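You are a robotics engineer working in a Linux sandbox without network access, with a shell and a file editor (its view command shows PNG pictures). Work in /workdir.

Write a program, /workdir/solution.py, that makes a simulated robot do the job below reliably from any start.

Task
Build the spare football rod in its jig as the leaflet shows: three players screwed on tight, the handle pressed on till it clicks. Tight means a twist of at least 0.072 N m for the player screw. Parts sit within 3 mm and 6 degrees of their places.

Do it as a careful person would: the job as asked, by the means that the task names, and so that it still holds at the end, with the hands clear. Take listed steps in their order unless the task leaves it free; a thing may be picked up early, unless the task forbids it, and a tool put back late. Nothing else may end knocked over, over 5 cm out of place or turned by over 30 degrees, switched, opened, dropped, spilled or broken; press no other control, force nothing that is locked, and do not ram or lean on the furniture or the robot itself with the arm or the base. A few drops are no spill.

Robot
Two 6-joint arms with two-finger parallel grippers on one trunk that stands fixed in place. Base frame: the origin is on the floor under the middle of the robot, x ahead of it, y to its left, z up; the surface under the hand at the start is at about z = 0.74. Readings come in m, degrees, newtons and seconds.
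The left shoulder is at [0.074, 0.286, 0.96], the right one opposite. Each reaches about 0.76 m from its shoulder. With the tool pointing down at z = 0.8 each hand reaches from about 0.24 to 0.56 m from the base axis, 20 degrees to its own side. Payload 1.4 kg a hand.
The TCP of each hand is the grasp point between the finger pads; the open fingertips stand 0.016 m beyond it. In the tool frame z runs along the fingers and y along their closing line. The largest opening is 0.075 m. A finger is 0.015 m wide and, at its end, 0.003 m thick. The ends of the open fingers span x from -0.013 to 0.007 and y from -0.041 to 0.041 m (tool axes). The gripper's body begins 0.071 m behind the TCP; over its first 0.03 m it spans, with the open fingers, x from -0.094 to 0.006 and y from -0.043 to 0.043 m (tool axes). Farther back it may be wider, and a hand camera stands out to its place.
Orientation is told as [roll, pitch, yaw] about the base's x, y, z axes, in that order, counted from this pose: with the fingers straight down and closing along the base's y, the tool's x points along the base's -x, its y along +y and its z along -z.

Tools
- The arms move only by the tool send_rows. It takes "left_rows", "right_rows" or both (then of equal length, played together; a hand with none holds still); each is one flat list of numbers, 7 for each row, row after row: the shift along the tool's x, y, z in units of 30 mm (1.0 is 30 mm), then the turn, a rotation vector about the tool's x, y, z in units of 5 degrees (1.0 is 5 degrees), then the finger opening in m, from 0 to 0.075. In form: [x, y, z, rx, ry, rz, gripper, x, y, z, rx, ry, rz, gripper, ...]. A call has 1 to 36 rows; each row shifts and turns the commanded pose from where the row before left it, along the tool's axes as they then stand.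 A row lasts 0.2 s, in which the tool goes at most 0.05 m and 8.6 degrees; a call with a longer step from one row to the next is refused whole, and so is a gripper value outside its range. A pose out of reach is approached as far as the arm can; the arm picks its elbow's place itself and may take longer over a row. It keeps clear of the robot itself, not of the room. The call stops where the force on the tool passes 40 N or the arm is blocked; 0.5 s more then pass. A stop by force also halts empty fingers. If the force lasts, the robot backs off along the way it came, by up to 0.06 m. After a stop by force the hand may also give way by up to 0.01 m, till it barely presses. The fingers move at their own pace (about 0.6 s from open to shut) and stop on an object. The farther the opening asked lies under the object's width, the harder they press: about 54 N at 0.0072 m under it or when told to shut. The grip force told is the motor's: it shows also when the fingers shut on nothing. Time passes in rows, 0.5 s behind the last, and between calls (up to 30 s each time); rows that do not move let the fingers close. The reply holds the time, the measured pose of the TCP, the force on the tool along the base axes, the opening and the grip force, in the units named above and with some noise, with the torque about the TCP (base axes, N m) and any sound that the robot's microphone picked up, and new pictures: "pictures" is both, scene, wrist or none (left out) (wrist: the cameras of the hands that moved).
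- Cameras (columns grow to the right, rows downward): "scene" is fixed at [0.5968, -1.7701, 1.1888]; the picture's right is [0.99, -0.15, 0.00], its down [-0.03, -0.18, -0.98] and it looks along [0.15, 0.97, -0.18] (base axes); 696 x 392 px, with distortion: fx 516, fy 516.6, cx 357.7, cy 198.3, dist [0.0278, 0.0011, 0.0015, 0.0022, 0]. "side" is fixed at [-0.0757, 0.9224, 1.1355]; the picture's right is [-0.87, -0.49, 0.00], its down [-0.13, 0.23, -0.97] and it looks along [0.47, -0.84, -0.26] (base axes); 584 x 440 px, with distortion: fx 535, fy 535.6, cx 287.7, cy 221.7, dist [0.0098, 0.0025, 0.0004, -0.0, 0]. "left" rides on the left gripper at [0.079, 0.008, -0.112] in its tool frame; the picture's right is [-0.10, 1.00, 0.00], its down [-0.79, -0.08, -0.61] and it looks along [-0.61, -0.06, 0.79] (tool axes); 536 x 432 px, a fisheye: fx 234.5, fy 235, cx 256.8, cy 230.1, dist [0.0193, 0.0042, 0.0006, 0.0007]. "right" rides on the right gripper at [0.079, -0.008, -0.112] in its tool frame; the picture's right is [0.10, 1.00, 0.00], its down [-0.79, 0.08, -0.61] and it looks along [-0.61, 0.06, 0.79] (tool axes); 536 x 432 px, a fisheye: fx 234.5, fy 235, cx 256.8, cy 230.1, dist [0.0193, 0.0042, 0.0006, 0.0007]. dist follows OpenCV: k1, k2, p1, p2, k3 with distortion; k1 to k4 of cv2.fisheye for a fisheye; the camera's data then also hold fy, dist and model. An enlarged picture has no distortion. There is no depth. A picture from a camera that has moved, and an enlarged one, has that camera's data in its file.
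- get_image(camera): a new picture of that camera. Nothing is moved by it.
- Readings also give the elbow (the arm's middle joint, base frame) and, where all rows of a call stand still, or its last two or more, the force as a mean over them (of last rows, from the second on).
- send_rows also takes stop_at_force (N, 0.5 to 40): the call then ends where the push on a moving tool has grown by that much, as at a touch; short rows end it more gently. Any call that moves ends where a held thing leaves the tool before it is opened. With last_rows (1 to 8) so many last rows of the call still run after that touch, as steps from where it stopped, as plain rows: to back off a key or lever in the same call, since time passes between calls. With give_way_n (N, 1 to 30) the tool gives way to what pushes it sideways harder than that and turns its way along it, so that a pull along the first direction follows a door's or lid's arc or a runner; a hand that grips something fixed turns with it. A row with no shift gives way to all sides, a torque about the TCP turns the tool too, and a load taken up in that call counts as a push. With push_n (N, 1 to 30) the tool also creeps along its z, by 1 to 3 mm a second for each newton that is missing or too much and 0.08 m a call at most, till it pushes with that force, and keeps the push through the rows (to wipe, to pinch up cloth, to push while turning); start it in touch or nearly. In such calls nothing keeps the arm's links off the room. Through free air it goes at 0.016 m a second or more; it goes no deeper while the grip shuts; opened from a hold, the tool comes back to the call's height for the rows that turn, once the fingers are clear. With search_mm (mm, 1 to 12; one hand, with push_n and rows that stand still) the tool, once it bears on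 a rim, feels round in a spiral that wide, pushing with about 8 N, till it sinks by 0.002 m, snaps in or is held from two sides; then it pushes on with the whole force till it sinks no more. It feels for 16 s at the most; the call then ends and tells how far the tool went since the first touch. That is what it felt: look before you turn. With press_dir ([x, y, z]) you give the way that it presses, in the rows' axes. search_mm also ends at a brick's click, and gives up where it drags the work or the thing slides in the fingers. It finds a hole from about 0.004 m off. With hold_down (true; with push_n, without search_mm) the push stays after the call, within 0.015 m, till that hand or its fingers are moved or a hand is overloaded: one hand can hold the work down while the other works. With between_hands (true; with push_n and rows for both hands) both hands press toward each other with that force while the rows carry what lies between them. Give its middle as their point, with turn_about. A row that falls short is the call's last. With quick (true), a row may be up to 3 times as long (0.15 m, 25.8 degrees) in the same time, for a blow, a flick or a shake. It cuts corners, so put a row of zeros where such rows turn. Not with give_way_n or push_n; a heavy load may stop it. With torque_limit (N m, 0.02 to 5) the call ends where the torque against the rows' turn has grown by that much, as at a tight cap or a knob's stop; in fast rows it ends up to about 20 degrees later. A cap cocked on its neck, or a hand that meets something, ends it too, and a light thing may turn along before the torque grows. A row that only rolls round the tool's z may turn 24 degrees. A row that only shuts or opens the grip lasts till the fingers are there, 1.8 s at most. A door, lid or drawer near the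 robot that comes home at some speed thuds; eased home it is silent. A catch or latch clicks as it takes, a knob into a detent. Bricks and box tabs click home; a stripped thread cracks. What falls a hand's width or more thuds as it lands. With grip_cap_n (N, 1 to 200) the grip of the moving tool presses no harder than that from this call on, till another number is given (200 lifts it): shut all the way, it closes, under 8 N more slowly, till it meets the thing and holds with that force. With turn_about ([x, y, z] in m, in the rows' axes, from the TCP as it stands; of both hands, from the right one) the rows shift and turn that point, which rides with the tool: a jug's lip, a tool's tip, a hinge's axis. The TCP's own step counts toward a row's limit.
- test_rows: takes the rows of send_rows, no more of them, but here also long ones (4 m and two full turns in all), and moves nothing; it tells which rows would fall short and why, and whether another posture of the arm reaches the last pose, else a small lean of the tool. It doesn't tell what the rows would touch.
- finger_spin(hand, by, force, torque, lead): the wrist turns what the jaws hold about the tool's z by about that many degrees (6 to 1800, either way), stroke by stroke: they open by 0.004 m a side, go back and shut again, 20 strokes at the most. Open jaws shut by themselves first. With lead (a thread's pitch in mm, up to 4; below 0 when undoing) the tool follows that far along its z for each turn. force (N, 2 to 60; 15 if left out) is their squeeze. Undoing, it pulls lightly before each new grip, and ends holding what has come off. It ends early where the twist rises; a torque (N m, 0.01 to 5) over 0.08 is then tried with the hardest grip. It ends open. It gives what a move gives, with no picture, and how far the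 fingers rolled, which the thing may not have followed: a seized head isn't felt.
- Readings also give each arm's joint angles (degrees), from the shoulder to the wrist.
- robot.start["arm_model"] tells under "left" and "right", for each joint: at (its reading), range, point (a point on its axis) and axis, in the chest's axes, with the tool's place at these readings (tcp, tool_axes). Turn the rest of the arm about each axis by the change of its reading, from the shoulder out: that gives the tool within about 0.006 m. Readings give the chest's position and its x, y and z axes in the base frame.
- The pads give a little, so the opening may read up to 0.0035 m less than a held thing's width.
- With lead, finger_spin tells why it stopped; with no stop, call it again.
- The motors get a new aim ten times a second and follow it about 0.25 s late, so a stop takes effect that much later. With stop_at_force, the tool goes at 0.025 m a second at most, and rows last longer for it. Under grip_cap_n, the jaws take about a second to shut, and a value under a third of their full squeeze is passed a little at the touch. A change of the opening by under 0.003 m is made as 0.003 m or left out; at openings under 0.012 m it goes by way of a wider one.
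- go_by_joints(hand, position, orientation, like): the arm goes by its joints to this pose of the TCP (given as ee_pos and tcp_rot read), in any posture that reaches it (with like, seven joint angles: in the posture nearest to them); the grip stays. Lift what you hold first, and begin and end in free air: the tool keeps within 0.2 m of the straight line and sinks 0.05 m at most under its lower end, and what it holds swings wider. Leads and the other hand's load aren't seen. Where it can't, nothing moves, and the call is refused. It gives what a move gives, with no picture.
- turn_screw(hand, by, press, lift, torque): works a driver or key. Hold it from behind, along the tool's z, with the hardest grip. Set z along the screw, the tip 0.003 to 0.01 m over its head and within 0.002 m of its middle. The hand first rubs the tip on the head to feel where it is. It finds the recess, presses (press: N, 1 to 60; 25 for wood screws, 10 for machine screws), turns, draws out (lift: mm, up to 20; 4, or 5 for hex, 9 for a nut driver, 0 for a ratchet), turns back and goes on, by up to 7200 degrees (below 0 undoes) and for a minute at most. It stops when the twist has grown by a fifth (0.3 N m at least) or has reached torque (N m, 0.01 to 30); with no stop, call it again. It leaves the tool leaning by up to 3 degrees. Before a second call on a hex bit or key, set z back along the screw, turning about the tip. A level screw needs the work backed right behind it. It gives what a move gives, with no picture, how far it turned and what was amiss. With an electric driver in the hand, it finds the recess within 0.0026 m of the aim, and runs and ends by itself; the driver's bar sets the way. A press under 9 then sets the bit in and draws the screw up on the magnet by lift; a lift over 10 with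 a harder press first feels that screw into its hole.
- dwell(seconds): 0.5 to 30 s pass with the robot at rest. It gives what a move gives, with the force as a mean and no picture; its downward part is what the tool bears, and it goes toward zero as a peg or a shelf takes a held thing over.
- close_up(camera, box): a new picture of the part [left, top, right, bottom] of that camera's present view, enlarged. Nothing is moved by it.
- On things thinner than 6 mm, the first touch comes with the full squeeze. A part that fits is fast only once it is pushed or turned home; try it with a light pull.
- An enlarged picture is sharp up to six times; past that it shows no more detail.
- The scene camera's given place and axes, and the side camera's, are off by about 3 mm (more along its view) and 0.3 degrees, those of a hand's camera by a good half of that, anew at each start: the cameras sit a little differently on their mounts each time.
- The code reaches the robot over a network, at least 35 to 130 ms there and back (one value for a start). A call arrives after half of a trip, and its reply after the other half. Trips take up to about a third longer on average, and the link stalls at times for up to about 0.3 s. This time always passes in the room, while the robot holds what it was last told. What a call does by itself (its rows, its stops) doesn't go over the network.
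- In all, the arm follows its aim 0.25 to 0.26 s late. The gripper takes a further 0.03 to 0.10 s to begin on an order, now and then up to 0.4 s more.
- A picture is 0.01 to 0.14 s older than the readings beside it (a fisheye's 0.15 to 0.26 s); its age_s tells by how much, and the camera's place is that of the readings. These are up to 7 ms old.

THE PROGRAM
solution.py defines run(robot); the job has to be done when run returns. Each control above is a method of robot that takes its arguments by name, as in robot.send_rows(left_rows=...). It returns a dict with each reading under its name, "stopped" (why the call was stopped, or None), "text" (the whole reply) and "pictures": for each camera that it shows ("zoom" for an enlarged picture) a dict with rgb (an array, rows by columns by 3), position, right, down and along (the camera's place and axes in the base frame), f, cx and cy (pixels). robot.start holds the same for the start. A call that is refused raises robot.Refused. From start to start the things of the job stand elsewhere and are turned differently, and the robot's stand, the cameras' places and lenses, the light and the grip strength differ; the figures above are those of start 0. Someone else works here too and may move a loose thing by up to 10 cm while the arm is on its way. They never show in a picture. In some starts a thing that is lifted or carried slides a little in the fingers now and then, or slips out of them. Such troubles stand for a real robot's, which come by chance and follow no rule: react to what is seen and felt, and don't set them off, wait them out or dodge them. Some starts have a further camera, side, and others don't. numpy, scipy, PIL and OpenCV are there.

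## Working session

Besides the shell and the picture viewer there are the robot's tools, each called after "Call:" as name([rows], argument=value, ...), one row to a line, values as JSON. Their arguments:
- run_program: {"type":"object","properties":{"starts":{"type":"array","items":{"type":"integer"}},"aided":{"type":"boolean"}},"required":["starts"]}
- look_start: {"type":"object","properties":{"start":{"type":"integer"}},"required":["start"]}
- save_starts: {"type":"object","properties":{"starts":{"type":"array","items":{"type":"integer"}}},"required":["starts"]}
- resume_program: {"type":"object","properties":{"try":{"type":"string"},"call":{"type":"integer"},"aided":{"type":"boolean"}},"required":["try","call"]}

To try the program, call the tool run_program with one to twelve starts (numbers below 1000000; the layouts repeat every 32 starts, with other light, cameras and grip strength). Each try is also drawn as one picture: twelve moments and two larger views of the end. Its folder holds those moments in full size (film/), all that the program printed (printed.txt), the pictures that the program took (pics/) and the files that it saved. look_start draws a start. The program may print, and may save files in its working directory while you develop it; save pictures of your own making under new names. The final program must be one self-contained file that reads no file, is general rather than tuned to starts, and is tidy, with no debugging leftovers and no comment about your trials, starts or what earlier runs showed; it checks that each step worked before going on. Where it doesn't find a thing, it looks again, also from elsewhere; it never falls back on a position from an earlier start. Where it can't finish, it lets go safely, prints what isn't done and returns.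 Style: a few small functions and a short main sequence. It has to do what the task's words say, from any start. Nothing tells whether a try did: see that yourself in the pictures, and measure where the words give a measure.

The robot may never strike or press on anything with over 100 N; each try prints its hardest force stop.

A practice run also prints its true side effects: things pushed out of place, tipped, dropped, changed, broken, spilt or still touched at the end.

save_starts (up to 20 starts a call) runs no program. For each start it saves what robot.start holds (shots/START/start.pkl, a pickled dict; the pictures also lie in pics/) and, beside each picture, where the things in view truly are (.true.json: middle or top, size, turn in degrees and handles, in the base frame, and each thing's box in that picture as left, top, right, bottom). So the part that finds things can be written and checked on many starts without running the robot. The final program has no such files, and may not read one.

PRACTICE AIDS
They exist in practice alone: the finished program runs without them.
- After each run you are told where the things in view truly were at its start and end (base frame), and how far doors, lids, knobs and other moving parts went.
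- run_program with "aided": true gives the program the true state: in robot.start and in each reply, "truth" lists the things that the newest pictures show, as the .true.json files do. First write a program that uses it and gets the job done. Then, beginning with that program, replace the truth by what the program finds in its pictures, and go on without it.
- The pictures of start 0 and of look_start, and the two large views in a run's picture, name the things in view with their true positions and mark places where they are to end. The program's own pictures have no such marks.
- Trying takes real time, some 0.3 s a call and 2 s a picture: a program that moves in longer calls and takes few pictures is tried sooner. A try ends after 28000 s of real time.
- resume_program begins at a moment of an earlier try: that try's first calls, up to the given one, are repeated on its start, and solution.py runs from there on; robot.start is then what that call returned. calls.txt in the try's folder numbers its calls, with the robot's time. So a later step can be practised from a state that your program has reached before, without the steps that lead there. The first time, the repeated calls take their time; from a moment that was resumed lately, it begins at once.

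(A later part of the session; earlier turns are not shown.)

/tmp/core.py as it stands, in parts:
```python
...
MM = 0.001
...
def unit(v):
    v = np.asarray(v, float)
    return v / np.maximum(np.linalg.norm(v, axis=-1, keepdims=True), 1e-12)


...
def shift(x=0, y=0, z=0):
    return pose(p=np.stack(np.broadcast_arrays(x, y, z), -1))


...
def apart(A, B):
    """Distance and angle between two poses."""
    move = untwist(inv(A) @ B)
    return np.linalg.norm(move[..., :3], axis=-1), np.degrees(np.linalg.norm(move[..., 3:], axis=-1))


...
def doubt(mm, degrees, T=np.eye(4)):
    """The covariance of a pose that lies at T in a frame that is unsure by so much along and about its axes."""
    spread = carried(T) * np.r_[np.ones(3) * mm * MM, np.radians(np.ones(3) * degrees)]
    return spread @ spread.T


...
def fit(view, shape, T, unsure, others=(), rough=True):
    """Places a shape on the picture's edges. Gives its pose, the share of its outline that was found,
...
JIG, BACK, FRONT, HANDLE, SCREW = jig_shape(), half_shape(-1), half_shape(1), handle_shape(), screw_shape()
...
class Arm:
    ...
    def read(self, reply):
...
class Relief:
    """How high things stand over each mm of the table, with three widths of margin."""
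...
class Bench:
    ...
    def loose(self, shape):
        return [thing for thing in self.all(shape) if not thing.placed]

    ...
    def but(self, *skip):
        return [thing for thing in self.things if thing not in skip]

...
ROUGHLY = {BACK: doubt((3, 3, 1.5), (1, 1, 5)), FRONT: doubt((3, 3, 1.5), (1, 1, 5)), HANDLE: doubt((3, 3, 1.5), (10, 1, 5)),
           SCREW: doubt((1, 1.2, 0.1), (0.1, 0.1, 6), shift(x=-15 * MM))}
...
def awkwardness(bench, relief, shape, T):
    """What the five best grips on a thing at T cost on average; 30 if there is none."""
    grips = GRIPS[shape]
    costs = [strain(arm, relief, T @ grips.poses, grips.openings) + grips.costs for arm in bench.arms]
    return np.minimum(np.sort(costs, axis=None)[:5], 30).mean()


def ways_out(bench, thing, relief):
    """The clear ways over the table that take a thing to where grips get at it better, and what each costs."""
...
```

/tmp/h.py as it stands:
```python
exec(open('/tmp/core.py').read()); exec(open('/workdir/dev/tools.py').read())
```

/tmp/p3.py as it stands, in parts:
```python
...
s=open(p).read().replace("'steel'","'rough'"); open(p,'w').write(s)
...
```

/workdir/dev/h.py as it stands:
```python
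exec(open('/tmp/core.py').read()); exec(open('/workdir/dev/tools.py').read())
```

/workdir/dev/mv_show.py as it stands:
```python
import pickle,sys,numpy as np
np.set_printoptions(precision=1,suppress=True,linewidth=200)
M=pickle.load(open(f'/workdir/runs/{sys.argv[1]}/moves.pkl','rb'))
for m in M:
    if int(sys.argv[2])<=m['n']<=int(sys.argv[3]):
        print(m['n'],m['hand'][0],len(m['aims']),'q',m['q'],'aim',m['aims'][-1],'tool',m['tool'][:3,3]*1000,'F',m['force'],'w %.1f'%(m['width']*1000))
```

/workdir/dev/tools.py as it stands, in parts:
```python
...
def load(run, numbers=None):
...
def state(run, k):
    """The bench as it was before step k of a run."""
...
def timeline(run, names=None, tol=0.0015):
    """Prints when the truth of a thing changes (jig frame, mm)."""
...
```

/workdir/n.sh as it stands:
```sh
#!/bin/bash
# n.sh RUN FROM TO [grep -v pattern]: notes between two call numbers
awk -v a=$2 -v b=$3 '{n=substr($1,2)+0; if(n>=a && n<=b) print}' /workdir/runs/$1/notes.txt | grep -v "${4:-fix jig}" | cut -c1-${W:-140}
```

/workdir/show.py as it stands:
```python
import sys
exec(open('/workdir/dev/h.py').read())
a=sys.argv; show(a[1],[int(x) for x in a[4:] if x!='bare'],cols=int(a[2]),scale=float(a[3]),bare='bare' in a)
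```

View /tmp/a.png

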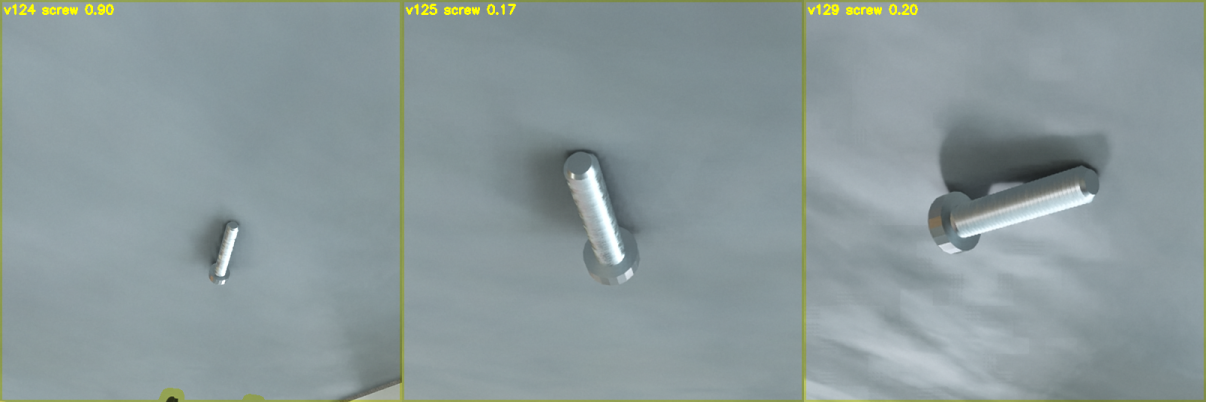

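```bash
cd /workdir; cat > dev/t_hover.py <<'E'
exec(open('/workdir/dev/h.py').read())
import os
for run in sys.argv[1:]:
    L0 = pickle.load(open(f'/workdir/runs/{run}/log.pkl', 'rb'))
    ks = [k for k, r in enumerate(L0) if r['width'] < 0.07 and any(i[0] == 'near' and i[1] == 'screw' for i in r['items'])]
    L = load(run, ks); out = []
    for k in ks:
        items = [i for i in L[k]['items'] if i[1] == 'screw']; tag, name, eye, T0, T1, score = items[0]
        v = L[k]['view']; v.eye = eye; last = items[-1]
        T, share, _ = fit(v, SCREW, T0, doubt((5, 5, 0.1), (0.1, 0.1, 4), shift(x=-15 * MM)))
        T, share2, _ = fit(v, SCREW, T, ROUGHLY[SCREW])
        look = np.degrees(np.arcsin(unit(eye[:3, 3] - T0[:3, 3])[2]))
        out.append('v%d el%.0f near %.2f/%s edge %.2f/%.2f d%.1f a%.1f m%.1f' % (k, look, score, '%.2f' % last[5] if last[0] == 'refine' else '-', share, share2, apart(T, last[4])[0] * 1000, apart(T, last[4])[1], apart(T, T0)[0] * 1000))
    print(run); print('\n'.join(out))
E
python3 dev/t_hover.py 042_start48 042_start16 042_start15 042_start47 042_start52
```

```text
042_start48
v103 el85 near 0.86/0.72 edge 0.73/0.74 d0.1 a0.0 m2.2
v104 el63 near 0.98/0.66 edge 0.68/0.68 d0.0 a0.4 m0.9
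v105 el59 near 0.98/0.65 edge 0.64/0.66 d0.1 a0.1 m0.6
v106 el88 near 0.88/0.75 edge 0.74/0.74 d0.2 a0.1 m4.0
v107 el80 near 0.99/0.56 edge 0.56/0.56 d0.1 a0.1 m2.4
v108 el78 near 0.99/0.51 edge 0.52/0.52 d0.0 a0.0 m0.2
v115 el86 near 0.00/- edge 0.00/0.00 d11.3 a140.0 m0.0
v116 el78 near 0.91/0.69 edge 0.00/0.00 d83.5 a20.3 m1.8
v117 el75 near 0.96/0.70 edge 0.69/0.70 d0.1 a0.0 m2.1
v118 el73 near 0.96/0.78 edge 0.75/0.79 d0.1 a0.0 m0.4
v124 el34 near 0.65/0.90 edge 0.90/0.90 d0.3 a0.0 m2.8
v125 el20 near 0.17/- edge 0.83/0.83 d9.8 a15.1 m0.7
v126 el31 near 0.58/0.87 edge 0.83/0.82 d0.3 a0.1 m1.9
v127 el22 near 0.19/- edge 0.81/0.82 d9.1 a12.8 m2.2
v128 el31 near 0.56/0.82 edge 0.81/0.81 d0.0 a0.0 m0.2
v129 el23 near 0.20/- edge 0.79/0.79 d3.1 a0.8 m3.0
v144 el32 near 0.57/0.90 edge 0.91/0.91 d0.1 a0.0 m3.1
v145 el25 near 0.00/- edge 0.00/0.00 d5.8 a180.0 m0.0
v146 el34 near 0.65/0.87 edge 0.85/0.86 d0.1 a0.1 m5.4
v147 el21 near 0.21/- edge 0.84/0.82 d7.8 a11.5 m5.7
v148 el32 near 0.59/0.87 edge 0.85/0.84 d0.0 a0.0 m6.0
v149 el23 near 0.22/- edge 0.79/0.81 d10.7 a23.3 m2.8
v150 el32 near 0.61/0.87 edge 0.87/0.86 d0.0 a0.0 m1.7
v151 el20 near 0.21/- edge 0.77/0.78 d9.6 a13.0 m2.0
v166 el32 near 0.60/0.88 edge 0.89/0.89 d0.1 a0.0 m1.5
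v167 el62 near 0.00/- edge 0.41/0.39 d13.7 a180.0 m5.2
v168 el33 near 0.64/0.92 edge 0.94/0.94 d0.1 a0.0 m4.1
v169 el21 near 0.21/- edge 0.78/0.78 d7.9 a10.8 m3.5
v170 el32 near 0.59/0.87 edge 0.90/0.89 d0.4 a0.0 m4.2
v171 el21 near 0.19/- edge 0.79/0.78 d9.5 a12.8 m2.2
042_start16
v105 el84 near 0.89/0.76 edge 0.76/0.77 d0.1 a0.1 m1.7
v106 el63 near 0.98/0.46 edge 0.50/0.50 d1.2 a5.0 m3.2
v107 el59 near 0.98/0.53 edge 0.40/0.39 d0.2 a2.3 m0.4
v108 el87 near 0.85/0.78 edge 0.77/0.78 d0.3 a0.1 m4.6
v109 el80 near 0.99/0.54 edge 0.54/0.53 d0.1 a0.1 m2.1
v110 el78 near 0.99/0.57 edge 0.56/0.57 d0.0 a0.0 m0.1
v116 el86 near 0.91/0.75 edge 0.75/0.75 d0.1 a0.0 m0.6
v117 el70 near 0.00/- edge 0.00/0.00 d9.8 a12.0 m0.0
v118 el86 near 0.00/- edge 0.00/0.00 d57.6 a180.0 m0.0
v119 el78 near 0.84/0.76 edge 0.00/0.00 d87.1 a67.1 m0.0
v120 el80 near 0.98/0.72 edge 0.72/0.72 d0.3 a0.1 m4.0
v121 el79 near 0.97/0.54 edge 0.57/0.56 d0.1 a0.0 m0.2
v127 el33 near 0.78/0.87 edge 0.86/0.85 d0.1 a0.0 m2.7
v128 el20 near 0.30/0.46 edge 0.81/0.80 d11.9 a1.5 m0.9
v129 el32 near 0.68/0.89 edge 0.86/0.87 d0.3 a0.0 m2.2
v130 el21 near 0.28/0.45 edge 0.76/0.77 d10.1 a1.5 m2.4
v131 el32 near 0.69/0.92 edge 0.92/0.92 d0.1 a0.0 m0.2
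v132 el22 near 0.35/0.80 edge 0.83/0.81 d0.6 a0.6 m3.0
v133 el15 near 0.31/0.66 edge 0.67/0.72 d2.1 a0.7 m1.9
v148 el28 near 0.82/0.85 edge 0.84/0.85 d0.2 a0.3 m4.2
v149 el86 near 0.00/- edge 0.26/0.26 d9.8 a2.8 m12.7
v150 el85 near 0.16/- edge 0.33/0.38 d13.7 a14.6 m9.1
v151 el86 near 0.18/- edge 0.39/0.46 d4.5 a14.0 m6.6
v152 el87 near 0.00/- edge 0.38/0.39 d13.5 a171.7 m7.9
v153 el33 near 0.87/0.83 edge 0.86/0.86 d0.2 a0.1 m4.7
v154 el20 near 0.19/- edge 0.78/0.84 d0.7 a0.5 m0.9
v155 el32 near 0.86/0.82 edge 0.84/0.85 d0.3 a0.1 m2.0
v156 el24 near 0.22/- edge 0.74/0.75 d1.6 a0.4 m2.1
v157 el33 near 0.87/0.85 edge 0.86/0.85 d0.1 a0.1 m1.5
v158 el20 near 0.19/- edge 0.72/0.72 d13.5 a24.0 m1.4
v173 el27 near 0.78/0.83 edge 0.83/0.83 d0.2 a0.3 m2.9
v174 el62 near 0.00/- edge 0.45/0.42 d6.5 a11.7 m4.6
v175 el34 near 0.88/0.82 edge 0.83/0.85 d0.1 a0.1 m0.1
v176 el22 near 0.21/- edge 0.81/0.84 d0.6 a0.4 m1.0
v177 el32 near 0.85/0.86 edge 0.85/0.85 d0.4 a0.1 m2.0
v178 el20 near 0.18/- edge 0.73/0.72 d0.7 a0.3 m2.9
042_start15
v90 el88 near 0.71/0.73 edge 0.72/0.74 d0.0 a0.1 m0.8
v91 el66 near 0.89/0.79 edge 0.78/0.77 d0.0 a0.1 m1.3
v92 el62 near 0.87/0.76 edge 0.75/0.77 d0.2 a0.1 m0.4
v93 el87 near 0.81/0.77 edge 0.77/0.78 d0.3 a0.2 m3.8
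v94 el81 near 0.98/0.46 edge 0.46/0.44 d0.2 a0.1 m2.2
v95 el79 near 0.99/0.55 edge 0.52/0.51 d0.0 a0.0 m0.9
v101 el84 near 0.77/0.78 edge 0.78/0.78 d0.0 a0.1 m0.1
v102 el81 near 0.94/0.69 edge 0.70/0.70 d0.1 a0.0 m2.3
v103 el79 near 0.96/0.52 edge 0.50/0.52 d0.0 a0.0 m0.3
v123 el29 near 0.83/0.78 edge 0.57/0.57 d3.4 a2.2 m5.5
v124 el28 near 0.80/0.58 edge 0.59/0.61 d1.0 a2.4 m0.9
v125 el40 near 0.88/0.60 edge 0.59/0.59 d0.1 a1.0 m3.2
v126 el33 near 0.54/0.90 edge 0.89/0.89 d0.6 a1.3 m18.8
v127 el43 near 0.78/0.48 edge 0.60/0.60 d3.3 a0.4 m1.4
v128 el33 near 0.53/0.85 edge 0.85/0.83 d2.2 a0.6 m10.8
v129 el43 near 0.95/0.62 edge 0.61/0.63 d0.3 a0.1 m1.0
v130 el33 near 0.58/0.85 edge 0.85/0.85 d1.1 a0.0 m6.7
v131 el37 near 0.90/0.81 edge 0.46/0.43 d3.0 a2.5 m2.9
v132 el32 near 0.58/0.88 edge 0.50/0.51 d3.2 a41.2 m21.0
v133 el26 near 0.24/- edge 0.61/0.64 d7.7 a1.6 m2.2
v134 el33 near 0.60/0.83 edge 0.83/0.83 d0.3 a0.1 m1.2
v135 el28 near 0.28/0.66 edge 0.71/0.70 d3.6 a0.6 m2.1
v136 el22 near 0.56/0.41 edge 0.68/0.66 d9.8 a0.1 m3.0
v137 el33 near 0.58/0.86 edge 0.84/0.83 d1.4 a0.6 m12.1
v138 el47 near 0.84/0.72 edge 0.72/0.72 d0.1 a0.5 m1.2
v139 el38 near 0.71/0.81 edge 0.60/0.63 d1.5 a4.8 m11.1
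v140 el24 near 0.21/- edge 0.74/0.74 d8.3 a0.6 m1.9
v155 el33 near 0.66/0.88 edge 0.88/0.86 d0.1 a0.0 m3.6
v156 el59 near 0.11/- edge 0.36/0.34 d35.2 a157.0 m5.2
v157 el34 near 0.73/0.61 edge 0.55/0.60 d2.9 a3.7 m5.3
v158 el29 near 0.26/0.71 edge 0.85/0.84 d3.9 a0.5 m1.8
v159 el22 near 0.41/0.69 edge 0.65/0.66 d0.6 a0.2 m3.4
v160 el33 near 0.68/0.79 edge 0.74/0.75 d1.8 a0.6 m6.4
v163 el88 near 0.93/0.66 edge 0.66/0.67 d0.1 a0.4 m1.1
v164 el80 near 0.96/0.62 edge 0.62/0.62 d0.0 a0.1 m1.5
v165 el79 near 0.98/0.62 edge 0.63/0.62 d0.0 a0.2 m0.5
042_start47
v86 el89 near 0.73/0.66 edge 0.66/0.65 d0.1 a0.1 m1.1
v87 el65 near 0.93/0.74 edge 0.73/0.72 d0.0 a0.0 m1.2
v88 el62 near 0.94/0.76 edge 0.76/0.76 d0.1 a0.0 m0.7
v89 el87 near 0.92/0.62 edge 0.58/0.54 d0.6 a3.7 m3.1
v90 el79 near 0.98/0.49 edge 0.47/0.48 d0.1 a0.0 m2.1
v91 el77 near 0.98/0.51 edge 0.53/0.50 d0.0 a0.0 m0.6
v97 el85 near 0.85/0.56 edge 0.58/0.58 d0.4 a0.7 m2.5
v98 el80 near 0.96/0.71 edge 0.73/0.71 d0.1 a0.3 m2.2
v99 el78 near 0.98/0.74 edge 0.74/0.73 d0.1 a0.2 m0.4
v105 el33 near 0.81/0.80 edge 0.80/0.80 d0.2 a0.1 m2.6
v106 el36 near 0.83/0.70 edge 0.69/0.68 d0.2 a0.4 m1.3
v107 el32 near 0.62/0.82 edge 0.28/0.32 d5.4 a16.7 m19.1
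v108 el42 near 0.91/0.56 edge 0.56/0.58 d0.2 a0.4 m0.8
v109 el32 near 0.73/0.62 edge 0.24/0.36 d31.0 a169.5 m21.4
v110 el48 near 0.92/0.50 edge 0.50/0.51 d0.0 a0.1 m3.6
v111 el40 near 0.76/0.73 edge 0.48/0.50 d5.0 a8.6 m10.9
v112 el33 near 0.73/0.41 edge 0.42/0.44 d3.3 a0.8 m3.6
v113 el25 near 0.64/0.44 edge 0.36/0.38 d3.2 a4.3 m7.7
v114 el41 near 0.78/0.73 edge 0.47/0.49 d4.6 a8.5 m2.7
v117 el40 near 0.76/0.70 edge 0.68/0.70 d1.4 a0.3 m1.5
v118 el33 near 0.75/0.45 edge 0.45/0.43 d3.0 a0.3 m3.2
v119 el24 near 0.60/0.48 edge 0.38/0.40 d2.5 a4.2 m5.4
v120 el88 near 0.89/0.55 edge 0.48/0.63 d30.8 a179.4 m1.6
v121 el63 near 0.96/0.46 edge 0.37/0.37 d5.5 a0.1 m1.3
v122 el59 near 0.94/0.81 edge 0.81/0.81 d0.0 a0.0 m0.4
v123 el87 near 0.94/0.66 edge 0.72/0.72 d2.1 a0.3 m1.1
v124 el79 near 0.97/0.60 edge 0.61/0.60 d0.1 a0.1 m1.8
v125 el77 near 0.98/0.66 edge 0.67/0.68 d0.0 a0.1 m0.1
042_start52
v92 el87 near 0.87/0.76 edge 0.76/0.76 d0.0 a0.0 m1.0
v93 el64 near 0.98/0.70 edge 0.70/0.70 d0.0 a0.1 m1.7
v94 el61 near 0.97/0.51 edge 0.55/0.52 d0.6 a0.5 m0.6
v95 el88 near 0.77/0.69 edge 0.67/0.66 d0.2 a0.3 m3.3
v96 el79 near 0.98/0.53 edge 0.55/0.54 d0.3 a0.0 m2.8
v97 el77 near 0.98/0.68 edge 0.67/0.68 d0.0 a0.0 m0.6
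v103 el33 near 0.82/0.71 edge 0.72/0.72 d0.7 a0.3 m3.6
v106 el85 near 0.86/0.60 edge 0.61/0.61 d0.2 a0.1 m2.9
v107 el79 near 0.96/0.55 edge 0.56/0.55 d0.3 a0.0 m2.9
v108 el78 near 0.96/0.60 edge 0.59/0.61 d0.0 a0.0 m0.5
v114 el45 near 0.86/0.68 edge 0.65/0.66 d0.0 a0.2 m2.1
v115 el37 near 0.79/0.71 edge 0.71/0.71 d0.2 a0.3 m1.7
v116 el31 near 0.88/0.70 edge 0.70/0.70 d0.2 a0.1 m1.2
v117 el43 near 0.08/- edge 0.00/0.00 d51.3 a172.5 m3.7
v118 el49 near 0.91/0.55 edge 0.32/0.32 d29.0 a66.1 m26.5
v119 el49 near 0.96/0.47 edge 0.50/0.50 d0.1 a0.1 m0.2
v120 el38 near 0.86/0.84 edge 0.36/0.84 d0.6 a1.2 m16.6
v121 el46 near 0.93/0.55 edge 0.54/0.54 d0.1 a0.1 m2.7
v122 el43 near 0.83/0.89 edge 0.29/0.34 d7.3 a28.0 m20.9
v123 el41 near 0.93/0.77 edge 0.76/0.76 d0.2 a0.1 m1.0
v124 el33 near 0.85/0.56 edge 0.47/0.57 d0.1 a0.3 m1.1
v125 el88 near 0.82/0.70 edge 0.72/0.72 d0.1 a0.0 m2.2
v126 el79 near 0.98/0.49 edge 0.49/0.50 d0.4 a0.2 m3.6
v127 el77 near 0.99/0.59 edge 0.60/0.59 d0.1 a0.0 m0.6
```

```bash
cd /workdir; W=170 ./n.sh 042_start16 600 640 | tail -22; python3 - <<'E'
exec(open('/workdir/dev/h.py').read())
b = state('042_start48', 112); s = b.loose(SCREW)[0]; rl = Relief(b.but(s))
print(awkwardness(b, rl, SCREW, s.T), list(ways_out(b, s, rl)))
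E
python3 show.py 042_start16 2 0.8 132 133
```

```text
[600] STEP 212 setting the middle screw clock 820.2 914.5
[603] v131 near screw 0.69 (209.2 -287.0 -39.2 | 0.0 4.3 -168.2) moved [-0.5  0.1  0.1 -0.   0.  -0. ]
[603] v131 refine screw 0.92 (208.6 -287.3 -39.3 | -0.0 4.3 -168.2) moved [ 0.7  0.1 -0.   0.  -0.  -0. ]
[603] PLAN 40.3 right screw (208.6 -287.3 -39.3 | -0.0 4.3 -168.2) grip (29.6 2.6 16.4 | -10.1 -46.5 -127.2) 0.0478 to (-182.5 -97.0 -39.2 | 0.0 4.3 -120.0) False
[607] v132 near screw 0.35 (206.0 -288.8 -39.2 | 0.0 4.3 -160.2) moved [ 2.8  0.9  0.3 -0.6  0.   8. ]
[607] v132 refine screw 0.80 (206.2 -289.8 -39.3 | -0.5 4.2 -167.3) moved [ 0.2  1.  -0.1 -0.  -0.1 -7. ]
[609] v133 near screw 0.31 (205.8 -289.2 -39.2 | -0.0 4.3 -155.2) moved [ 0.2 -0.7  0.1 -0.4  0.1 12. ]
[609] v133 refine screw 0.66 (207.0 -291.4 -39.2 | -0.9 4.3 -166.9) moved [ -0.2   2.5  -0.   -0.    0.  -11.7]
[612] grip off [1.9 0.1 0.9 0.2 0.4 0.2] q [ 12.  72.  52.  12.  28. -38.]
[613] width 0.0
[613] TROUBLE setting the middle screw the fingers did not shut on it
[616] STEP 312 setting the middle screw clock 820.2 935.1
13.598023200605232 [(array([-0.98 , -0.201,  0.   ]), np.float64(18.34029185380376)), (array([-0.828, -0.561,  0.   ]), np.float64(17.912224370041884)), (array([-0.55 , -0.835,  0.   ]), np.float64(16.716761130867713)), (array([-0.561,  0.828,  0.   ]), np.float64(14.010915708416142)), (array([-0.835,  0.55 ,  0.   ]), np.float64(17.87160961182533)), (array([-0.982,  0.189,  0.   ]), np.float64(18.322621571115274))]
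```

View /tmp/a.png

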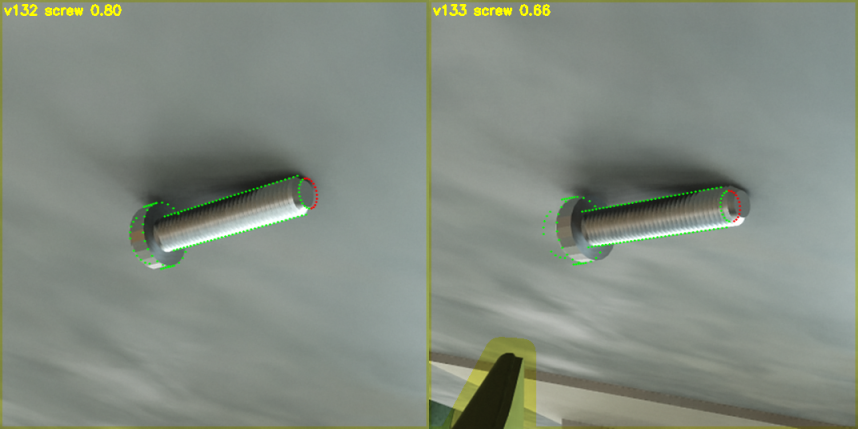

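```bash
cd /workdir; echo == 51; W=190 ./n.sh 042_start51 925 975; python3 dev/mv_show.py 042_start51 945 958; echo == 14; W=190 ./n.sh 042_start14 630 660;  python3 dev/mv_show.py 042_start14 640 650
```

```text
== 51
[926] v161 refine front 0.78 (-0.1 -188.5 0.0 | -0.3 -0.3 0.1) moved [-0.1  1.5  0.  -0.3 -0.3  0.1]
[926] v161 refine screw 0.87 (0.2 -188.3 20.3 | -47.2 89.5 -47.0) moved [ 0.4  1.7  0.2 -0.1 -0.3 -0.3]
[939] STROKE right 25 90.0 -25.0 gap 2.30 0.002237605606710163 0.0077 41.6 0.165 False 574 
[942] v162 refine front 0.75 (-0.2 -188.5 0.0 | -0.2 -0.3 0.6) moved [-0.2  1.5  0.  -0.2 -0.3  0.6]
[942] v162 refine screw 0.89 (-0.3 -188.5 20.2 | -47.1 89.7 -46.5) moved [ 0.1  1.5 -0.3 -0.6 -0.2 -0.2]
[955] STOPPED stopped in row 12 (right hand): the force on the tool passed its limit at 72 N (the readings are from after the stop); the commanded pose is now the measured one
[956] TROUBLE tightening the right screw the arm was stopped: stopped in row 12 (right hand): the force on the tool passed its limit at 72 N (the readings are from after the stop); the comma
[959] STEP 114 tightening the right screw clock 1435.0 1602.6
[963] v163 refine front 0.76 (-0.4 -189.1 0.9 | -0.2 2.5 0.7) moved [-0.4  0.9  0.9 -0.2  2.5  0.7]
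[963] v163 refine screw 0.93 (0.5 -189.0 21.0 | -176.6 87.5 -175.9) moved [-0.9  1.   0.5 -0.7  2.5 -0.2]
945 r 8 q [ 30.4  58.6  54.7  54.1  23.1 -53.4] aim [ 30.2  59.2  55.7  53.2  22.7 -53.9] tool [  -0.6 -194.7   31.6] F [-1.4, -1.6, 2.0] w 19.8
947 r 8 q [ 30.4  58.8  54.1  54.4  23.  -53.4] aim [ 30.2  59.3  55.7  53.1  22.6 -54. ] tool [   1.  -194.8   32.1] F [-0.3, -0.1, 1.7] w 19.8
949 r 8 q [ 30.4  58.5  54.8  54.2  23.  -53.6] aim [ 30.2  59.3  56.   53.   22.7 -54.1] tool [  -1.1 -195.9   31.6] F [3.0, 1.6, 5.6] w 19.8
951 r 8 q [ 30.3  58.3  55.2  54.   23.2 -53.8] aim [ 30.2  59.3  56.   52.9  22.7 -54.1] tool [  -1.4 -195.9   31.2] F [-1.9, -2.0, 2.7] w 19.8
953 r 8 q [ 31.   58.4  55.1  53.6  22.1 -53.9] aim [ 31.3  59.4  55.8  52.9  21.7 -54. ] tool [   0.9 -195.    31.4] F [0.9, -0.5, 5.2] w 19.8
954 r 3 q [ 31.   58.4  54.9  53.7  22.3 -54. ] aim [ 31.3  59.4  55.8  52.9  21.7 -54. ] tool [   0.7 -194.6   31.6] F [2.4, 0.7, 3.9] w 7.7
956 r 23 q [33.4 50.6 69.7 34.9  4.2 -3. ] aim [ 37.8  60.6  52.   56.6 -21.2  63.8] tool [  -0.2 -192.3   36.6] F [2.8, 1.1, -0.9] w 7.7
957 r 3 q [33.5 50.6 69.8 34.9  4.2 -3. ] aim [33.5 50.6 69.7 35.   4.2 -3.1] tool [  -0.3 -192.3   36.2] F [1.9, -0.5, 0.8] w 19.8
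== 14
[630] STROKE left 10 65.0 -85.0 gap 3.45 0.003463087098308429 0.0078 40.9 0.165 False 1200 
[633] v133 refine front 0.69 (0.1 189.2 -0.5 | -0.1 0.0 -0.9) moved [ 0.1 -0.8 -0.5 -0.1  0.  -0.9]
[633] v133 refine screw 0.60 (-0.1 189.4 20.3 | -179.7 89.8 179.4) moved [ 1.2 -0.6 -0.1  0.9  0.2  0. ]
[636] STROKE left 10 65.0 -85.0 gap 2.91 0.00277970398891606 0.0078 41.5 0.165 False 1350 
[639] v134 refine front 0.69 (-0.0 189.2 -0.5 | -0.1 -0.0 -0.9) moved [-0.  -0.8 -0.5 -0.1 -0.  -0.9]
[639] v134 refine screw 0.67 (-0.2 189.4 20.3 | -127.0 89.7 -127.9) moved [ 0.7 -0.6 -0.2  0.9  0.2 -0.2]
[644] STROKE left 10 65.0 -85.0 gap 2.70 0.0027794549582363156 0.0078 41.1 0.165 False 1500 
[647] v135 refine front 0.72 (0.6 190.8 -0.5 | -0.1 -0.1 0.4) moved [ 0.6  0.8 -0.5 -0.1 -0.1  0.4]
[647] v135 refine screw 0.70 (0.6 190.8 18.2 | -78.9 89.7 -78.4) moved [ 2.5  0.8  0.6 -0.4 -0.1 -0.3]
[648] STOPPED stopped in row 8 (left hand): the force on the tool passed its limit at 40 N (the readings are from after the stop); the commanded pose is now the measured one
[649] TROUBLE tightening the left screw the arm was stopped: stopped in row 8 (left hand): the force on the tool passed its limit at 40 N (the readings are from after the stop); the commande
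[652] STEP 113 tightening the left screw clock 1102.9 771.9
[656] v136 refine front 0.72 (0.6 189.6 -0.5 | -0.2 -0.1 -0.4) moved [ 0.6 -0.4 -0.5 -0.2 -0.1 -0.4]
[656] v136 refine screw 0.39 (0.3 189.9 19.8 | -116.5 89.8 -116.9) moved [-0.5 -0.1  0.3  0.4  0.1 -0.2]
[656] v136 refine screw 0.46 (0.2 189.9 20.3 | -122.1 89.7 -122.5) moved [-0.9 -0.1  0.2  0.4  0.1 -0.2]
[656] v136 refine screw 0.32 (0.6 189.7 28.5 | -40.0 89.5 -40.4) moved [-9.1 -0.3  0.6  0.4 -0.4 -0.3]
[656] v136 refine screw 0.00 (0.6 189.6 13.8 | -67.3 89.7 -67.7) moved [ 5.5 -0.4  0.6  0.4 -0.1 -0.2]
[659] STROKE left 10 65.0 -85.0 gap 1.34 None 0.0078 41.6 0.165 False 1649 
640 l 8 q [ -6.9  46.8  76.1  56.6   9.6 -74.2] aim [ -6.7  47.3  76.9  56.    9.  -74.7] tool [ -0.4 189.2  31.6] F [1.3, 0.4, 1.7] w 19.8
642 l 8 q [ -6.9  46.5  76.4  56.3   8.7 -74.2] aim [ -6.7  47.1  77.2  55.8   8.3 -74.6] tool [ -1.  186.7  32.2] F [0.1, -0.6, 0.9] w 19.8
643 l 3 q [ -6.9  46.6  76.4  56.3   8.7 -74.2] aim [ -6.7  47.1  77.2  55.8   8.3 -74.6] tool [ -0.8 186.7  31.9] F [2.0, -0.2, 2.9] w 7.8
644 l 30 q [-10.2  46.1  77.3  56.  -10.5  72.1] aim [-10.5  45.6  76.5  56.6 -10.7  72.8] tool [ -0.5 191.6  31.6] F [0.0, 1.2, -1.0] w 7.8
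645 l 3 q [-10.2  46.1  77.3  55.9 -10.5  72.4] aim [-10.5  45.6  76.5  56.6 -10.7  72.8] tool [ -0.2 191.6  31.6] F [1.5, 0.2, -0.9] w 19.8
646 l 17 q [ -6.9  45.3  75.2  58.3   8.7 -74.8] aim [ -6.7  44.8  75.   58.6   9.4 -75.2] tool [  0.5 187.3  45.8] F [1.7, -0.6, -1.1] w 19.8
649 l 8 q [ -6.9  46.2  76.9  56.    9.1 -74. ] aim [ -6.7  47.3  76.9  55.9   8.8 -74.6] tool [ -1.5 188.3  32. ] F [0.0, 0.2, 0.7] w 19.8
650 l 3 q [ -6.9  46.2  76.9  56.    9.1 -74. ] aim [ -6.9  46.2  76.9  56.    9.1 -73.9] tool [ -1.5 188.3  32. ] F [-0.1, 0.2, 0.1] w 19.8
```

```bash
cd /workdir; n=$(grep -n "STEP 6 " runs/042_start39/notes.txt | cut -d: -f1); tail -n +$n runs/042_start39/notes.txt | cut -c1-190 | grep -v " fix " | head -50
```

```text
[239] STEP 6 the rod clock 338.5 377.0
[242] v59 refine rrod 0.80 (110.9 80.9 -22.8 | -0.4 -0.1 90.1) moved [ 0.8 -0.6 -0.6  0.  -0.1  0.1]
[242] PLAN 1.1 left rrod (110.9 80.9 -22.8 | -0.4 -0.1 90.1) grip (-36.0 2.1 7.7 | 15.0 0.0 180.0) 0.024 to (0.0 -6.0 0.0 | 0.0 0.0 90.0) True
[248] v60 refine rrod 0.72 (110.1 84.7 -21.8 | -0.4 -0.1 90.1) moved [ 3.8  0.8  1.  -0.   0.   0. ]
[250] v61 refine rrod 0.64 (110.0 89.9 -21.7 | -0.4 -0.1 90.1) moved [ 5.2  0.1  0.1 -0.  -0.   0. ]
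[255] grip off [ 0.  -0.1  0.3  0.3 -0.1  0.2] q [-11.  66.  54.  48.   3.  82.]
[256] width 0.0156
[259] STOPPED stopped in row 6 (left hand): the held thing left the tool; the commanded pose is now the measured one
[260] TROUBLE the rod the arm was stopped: stopped in row 6 (left hand): the held thing left the tool; the commanded pose is now the measured one
[261] STEP 106 the rod clock 414.9 390.9
[264] v62 refine rod 0.42 (143.0 86.8 0.1 | -0.0 -0.0 91.2) moved [ -2.  -19.3   0.1  -0.   -0.    1.1]
[266] v63 refine rod 0.53 (143.0 88.0 0.7 | 0.0 0.1 90.6) moved [ -0.8 -19.2   0.7   0.    0.1   0.5]
[266] PLAN 1.7 left rod (143.0 88.0 0.7 | 0.0 0.1 90.6) grip (-36.0 3.4 7.3 | 25.0 0.0 180.0) 0.024 to (0.0 -6.0 0.0 | 0.0 0.0 90.0) True
[270] v64 refine rod 0.25 (140.8 88.8 0.5 | 0.0 0.0 90.6) moved [ 0.8  2.1 -0.1 -0.  -0.  -0.1]
[272] v65 refine rod 0.00 (143.0 88.0 0.7 | 0.0 0.1 90.6) moved [ 0.  0.  0. -0.  0.  0.]
[279] grip off [ 0.8 -0.  -0.8  0.1 -0.6 -0.1] q [-11.  63.  57.  38.   5.  81.]
[280] width 0.0
[280] TROUBLE the rod the fingers did not shut on it
[283] STEP 206 the rod clock 443.1 390.9
[286] v66 refine rod 0.57 (151.4 89.3 1.3 | 0.0 0.1 90.1) moved [ 1.2 -8.5  0.6  0.   0.1 -0.5]
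[286] PLAN 4.4 left rod (151.4 89.3 1.3 | 0.0 0.1 90.1) grip (-32.8 3.8 8.1 | 26.4 -18.1 171.3) 0.024 to (0.0 -6.0 0.0 | 0.0 0.0 90.0) True
[290] v67 refine rod 0.21 (148.5 85.7 1.8 | 0.0 0.2 90.0) moved [-3.6  2.9  0.5 -0.   0.1 -0.1]
[294] v68 refine rod 0.33 (147.9 91.2 0.9 | 0.0 0.1 90.0) moved [ 1.8  3.5 -0.4 -0.  -0.  -0.1]
[297] grip off [-0.5  1.1  0.3  0.3  0.   0.1] q [ -4.  61.  59.  35. -18.  88.]
[298] width 0.0
[298] TROUBLE the rod the fingers did not shut on it
[301] STEP 306 the rod clock 468.5 390.9
[304] v69 refine rod 0.47 (144.9 89.8 1.6 | 0.0 0.2 90.0) moved [ 0.5  6.5  0.4 -0.   0.1 -0.1]
[306] v70 refine rod 0.52 (143.4 84.8 0.4 | 0.0 0.0 90.2) moved [-4.5  8.1 -1.   0.  -0.1  0.1]
[306] PLAN 4.5 left rod (143.4 84.8 0.4 | 0.0 0.0 90.2) grip (-36.0 7.8 7.8 | 45.0 0.0 180.0) 0.024 to (0.0 -6.0 0.0 | 0.0 0.0 90.0) True
[310] v71 refine rod 0.12 (150.9 83.2 0.9 | 0.1 0.0 90.2) moved [-1.6 -7.5  0.5  0.  -0.   0. ]
[313] v72 refine rod 0.28 (139.3 88.0 -0.3 | 0.0 -0.1 90.1) moved [ 3.3  4.  -0.7 -0.  -0.1 -0.1]
[316] grip off [ 0.1 -0.1 -0.2 -0.  -0.   0.1] q [-13.  53.  90.  -5.  10.  83.]
[317] width 0.0
[317] TROUBLE the rod the fingers did not shut on it
[320] STEP 406 the rod clock 494.1 390.9
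[323] v73 refine rod 0.58 (154.7 84.2 -0.7 | 0.0 -0.3 90.6) moved [ -0.6 -11.3  -1.    0.   -0.3   0.4]
[323] PLAN 15.0 left rod (154.7 84.2 -0.7 | 0.0 -0.3 90.6) grip (-36.0 3.4 7.3 | 25.0 0.0 180.0) 0.024 to (0.0 -6.0 0.0 | 0.0 0.0 90.0) True
[327] v74 refine rod 0.23 (151.8 85.3 -0.9 | 0.0 -0.3 90.5) moved [ 1.1  2.8 -0.2 -0.  -0.  -0.1]
[331] v75 refine rod 0.00 (154.7 84.2 -0.7 | 0.0 -0.3 90.6) moved [0. 0. 0. 0. 0. 0.]
[338] grip off [ 0.4  0.   0.   0.3 -0.4 -0.1] q [-11.  68.  48.  42.   5.  81.]
[339] width 0.0
[339] TROUBLE the rod the fingers did not shut on it
[342] STEP 506 the rod clock 523.6 390.9
[345] v76 refine rod 0.50 (148.2 85.5 -0.7 | 0.0 -0.2 90.9) moved [ 1.4  6.5  0.  -0.   0.1  0.3]
[347] v77 refine rod 0.48 (146.0 94.1 -1.4 | 0.0 -0.3 90.9) moved [10.   8.6 -0.8  0.  -0.1  0.3]
[349] v78 refine rod 0.50 (143.4 83.2 -0.5 | 0.0 -0.1 91.2) moved [-0.9 11.3  0.2 -0.   0.1  0.6]
[349] TROUBLE the rod the rod is not where it was
[350] STEP 606 the rod clock 532.4 390.9
[352] v79 refine rod 0.52 (146.3 84.0 -1.2 | 0.0 -0.3 91.4) moved [-0.2  8.4 -0.5 -0.  -0.   0.8]
```

```bash
cd /workdir; grep -E "TROUBLE" runs/03[2-9]_*/notes.txt runs/042_*/notes.txt | grep -E "left the tool|slipped|sit right|swung" | cut -c1-150; grep -h "STOPPED" runs/03[6-9]_*/notes.txt runs/042_*/notes.txt | cut -c1-110 | sed 's/.*hand): //' | sort | uniq -c; W=170 ./n.sh 042_start39 256 262; python3 dev/mv_show.py 042_start39 255 262; python3 - <<'E'
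exec(open('/workdir/dev/h.py').read())
timeline('042_start39', ['rod'])
E
python3 show.py 042_start39 3 0.7 62 63 64
```

```text
runs/038_start10/notes.txt:[918] TROUBLE tightening the right screw the arm was stopped: stopped in row 20 (right hand): the held thing left the tool;
runs/038_start10/notes.txt:[1141] TROUBLE tightening the middle screw the arm was stopped: stopped in row 8 (left hand): the held thing left the tool;
runs/038_start11/notes.txt:[1081] TROUBLE tightening the middle screw the arm was stopped: stopped in row 23 (left hand): the held thing left the tool
runs/038_start11/notes.txt:[1103] TROUBLE tightening the middle screw the arm was stopped: stopped in row 7 (left hand): the held thing left the tool;
runs/038_start11/notes.txt:[1122] TROUBLE tightening the middle screw the arm was stopped: stopped in row 28 (left hand): the held thing left the tool
runs/038_start2/notes.txt:[772] TROUBLE tightening the left screw the arm was stopped: stopped in row 22 (left hand): the held thing left the tool; th
runs/038_start2/notes.txt:[1194] TROUBLE tightening the middle screw the arm was stopped: stopped in row 24 (left hand): the held thing left the tool;
runs/038_start2/notes.txt:[1249] TROUBLE tightening the middle screw the arm was stopped: stopped in row 30 (left hand): the held thing left the tool;
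runs/038_start33/notes.txt:[1062] TROUBLE tightening the right screw the arm was stopped: stopped in row 18 (left hand): the held thing left the tool;
runs/038_start35/notes.txt:[1003] TROUBLE tightening the right screw the arm was stopped: stopped in row 6 (right hand): the held thing left the tool;
runs/038_start6/notes.txt:[1406] TROUBLE tightening the middle screw the arm was stopped: stopped in row 17 (left hand): the held thing left the tool;
runs/038_start7/notes.txt:[1038] TROUBLE tightening the right screw the arm was stopped: stopped in row 15 (right hand): the held thing left the tool;
runs/039_start21/notes.txt:[425] TROUBLE setting the left screw it has swung in the fingers
runs/039_start21/notes.txt:[471] TROUBLE setting the left screw it has swung in the fingers
runs/039_start21/notes.txt:[641] TROUBLE setting the middle screw it has swung in the fingers
runs/042_start19/notes.txt:[536] TROUBLE setting the middle screw the arm was stopped: stopped in row 18 (right hand): the held thing left the tool; t
runs/042_start39/notes.txt:[260] TROUBLE the rod the arm was stopped: stopped in row 6 (left hand): the held thing left the tool; the commanded pose i
runs/042_start46/notes.txt:[462] TROUBLE setting the right screw the arm was stopped: stopped in row 1 (right hand): the held thing left the tool; the
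      1 the force on the tool passed its limit at 40 N (the readings are 
      2 the force on the tool passed its limit at 40 N (the readings are f
      1 the force on the tool passed its limit at 46 N (the readings are
      1 the force on the tool passed its limit at 61 N (the readings are
      1 the force on the tool passed its limit at 72 N (the readings are
      1 the held thing left the tool; the commanded pose is now the mea
      9 the held thing left the tool; the commanded pose is now the meas
      4 the held thing left the tool; the commanded pose is now the measu
      1 the held thing left the tool; the commanded pose is now the measur
[256] width 0.0156
[259] STOPPED stopped in row 6 (left hand): the held thing left the tool; the commanded pose is now the measured one
[260] TROUBLE the rod the arm was stopped: stopped in row 6 (left hand): the held thing left the tool; the commanded pose is now the measured one
[261] STEP 106 the rod clock 414.9 390.9
255 l 8 q [-11.   65.6  54.2  47.8   3.2  81.8] aim [-10.8  66.1  54.3  46.6   2.9  81.1] tool [107.9  53.9 -14.3] F [-4.9, 1.6, 1.4] w 23.9
256 l 3 q [-10.9  65.8  53.7  48.    3.1  81.5] aim [-10.8  66.1  54.3  46.6   2.9  81.1] tool [109.1  54.1 -14. ] F [-5.6, 1.1, 0.6] w 15.6
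257 l 3 q [-11.   65.6  54.1  47.4   3.4  81.6] aim [-10.8  66.1  54.3  46.6   2.9  81.1] tool [110.4  54.5 -12.8] F [0.5, -0.2, -3.4] w 15.6
260 l 8 q [-11.1  61.   50.1  52.6   3.5  81.5] aim [-10.9  60.8  48.   57.3   2.9  81.1] tool [121.3  52.8  46.2] F [0.6, -0.9, 0.4] w 0.0
261 l 3 q [-11.1  61.   50.1  52.6   3.5  81.5] aim [-11.1  61.2  49.8  52.9   3.5  81.6] tool [121.3  52.8  46.2] F [0.0, 0.2, 0.2] w 23.9
v0 [1] drilled steel rod [110.  50. -22.] 90.0 {'tilt': 90, 'foot_top_z': [0.754, 0.77]}
v0 [1] rod handle [  98. -348.  -28.] -73.0 {'tilt': 90, 'foot_top_z': [0.74, 0.771]}
v3 [8] rod rest [110.  50. -33.] -90.0 {'tilt': 0, 'foot_top_z': [0.74, 0.763]}
v3 [8] spare rod leaflet [313. -89.  89.] -95.0 {'tilt': 0, 'foot_top_z': [0.74, 1.005]}
v62 [264] drilled steel rod [112.  50. -22.] 179.0 {'tilt': 90, 'foot_top_z': [0.753, 0.771]}
v62 [264] rod rest [113.  50. -33.] -91.0 {'tilt': 0, 'foot_top_z': [0.74, 0.763]}
```

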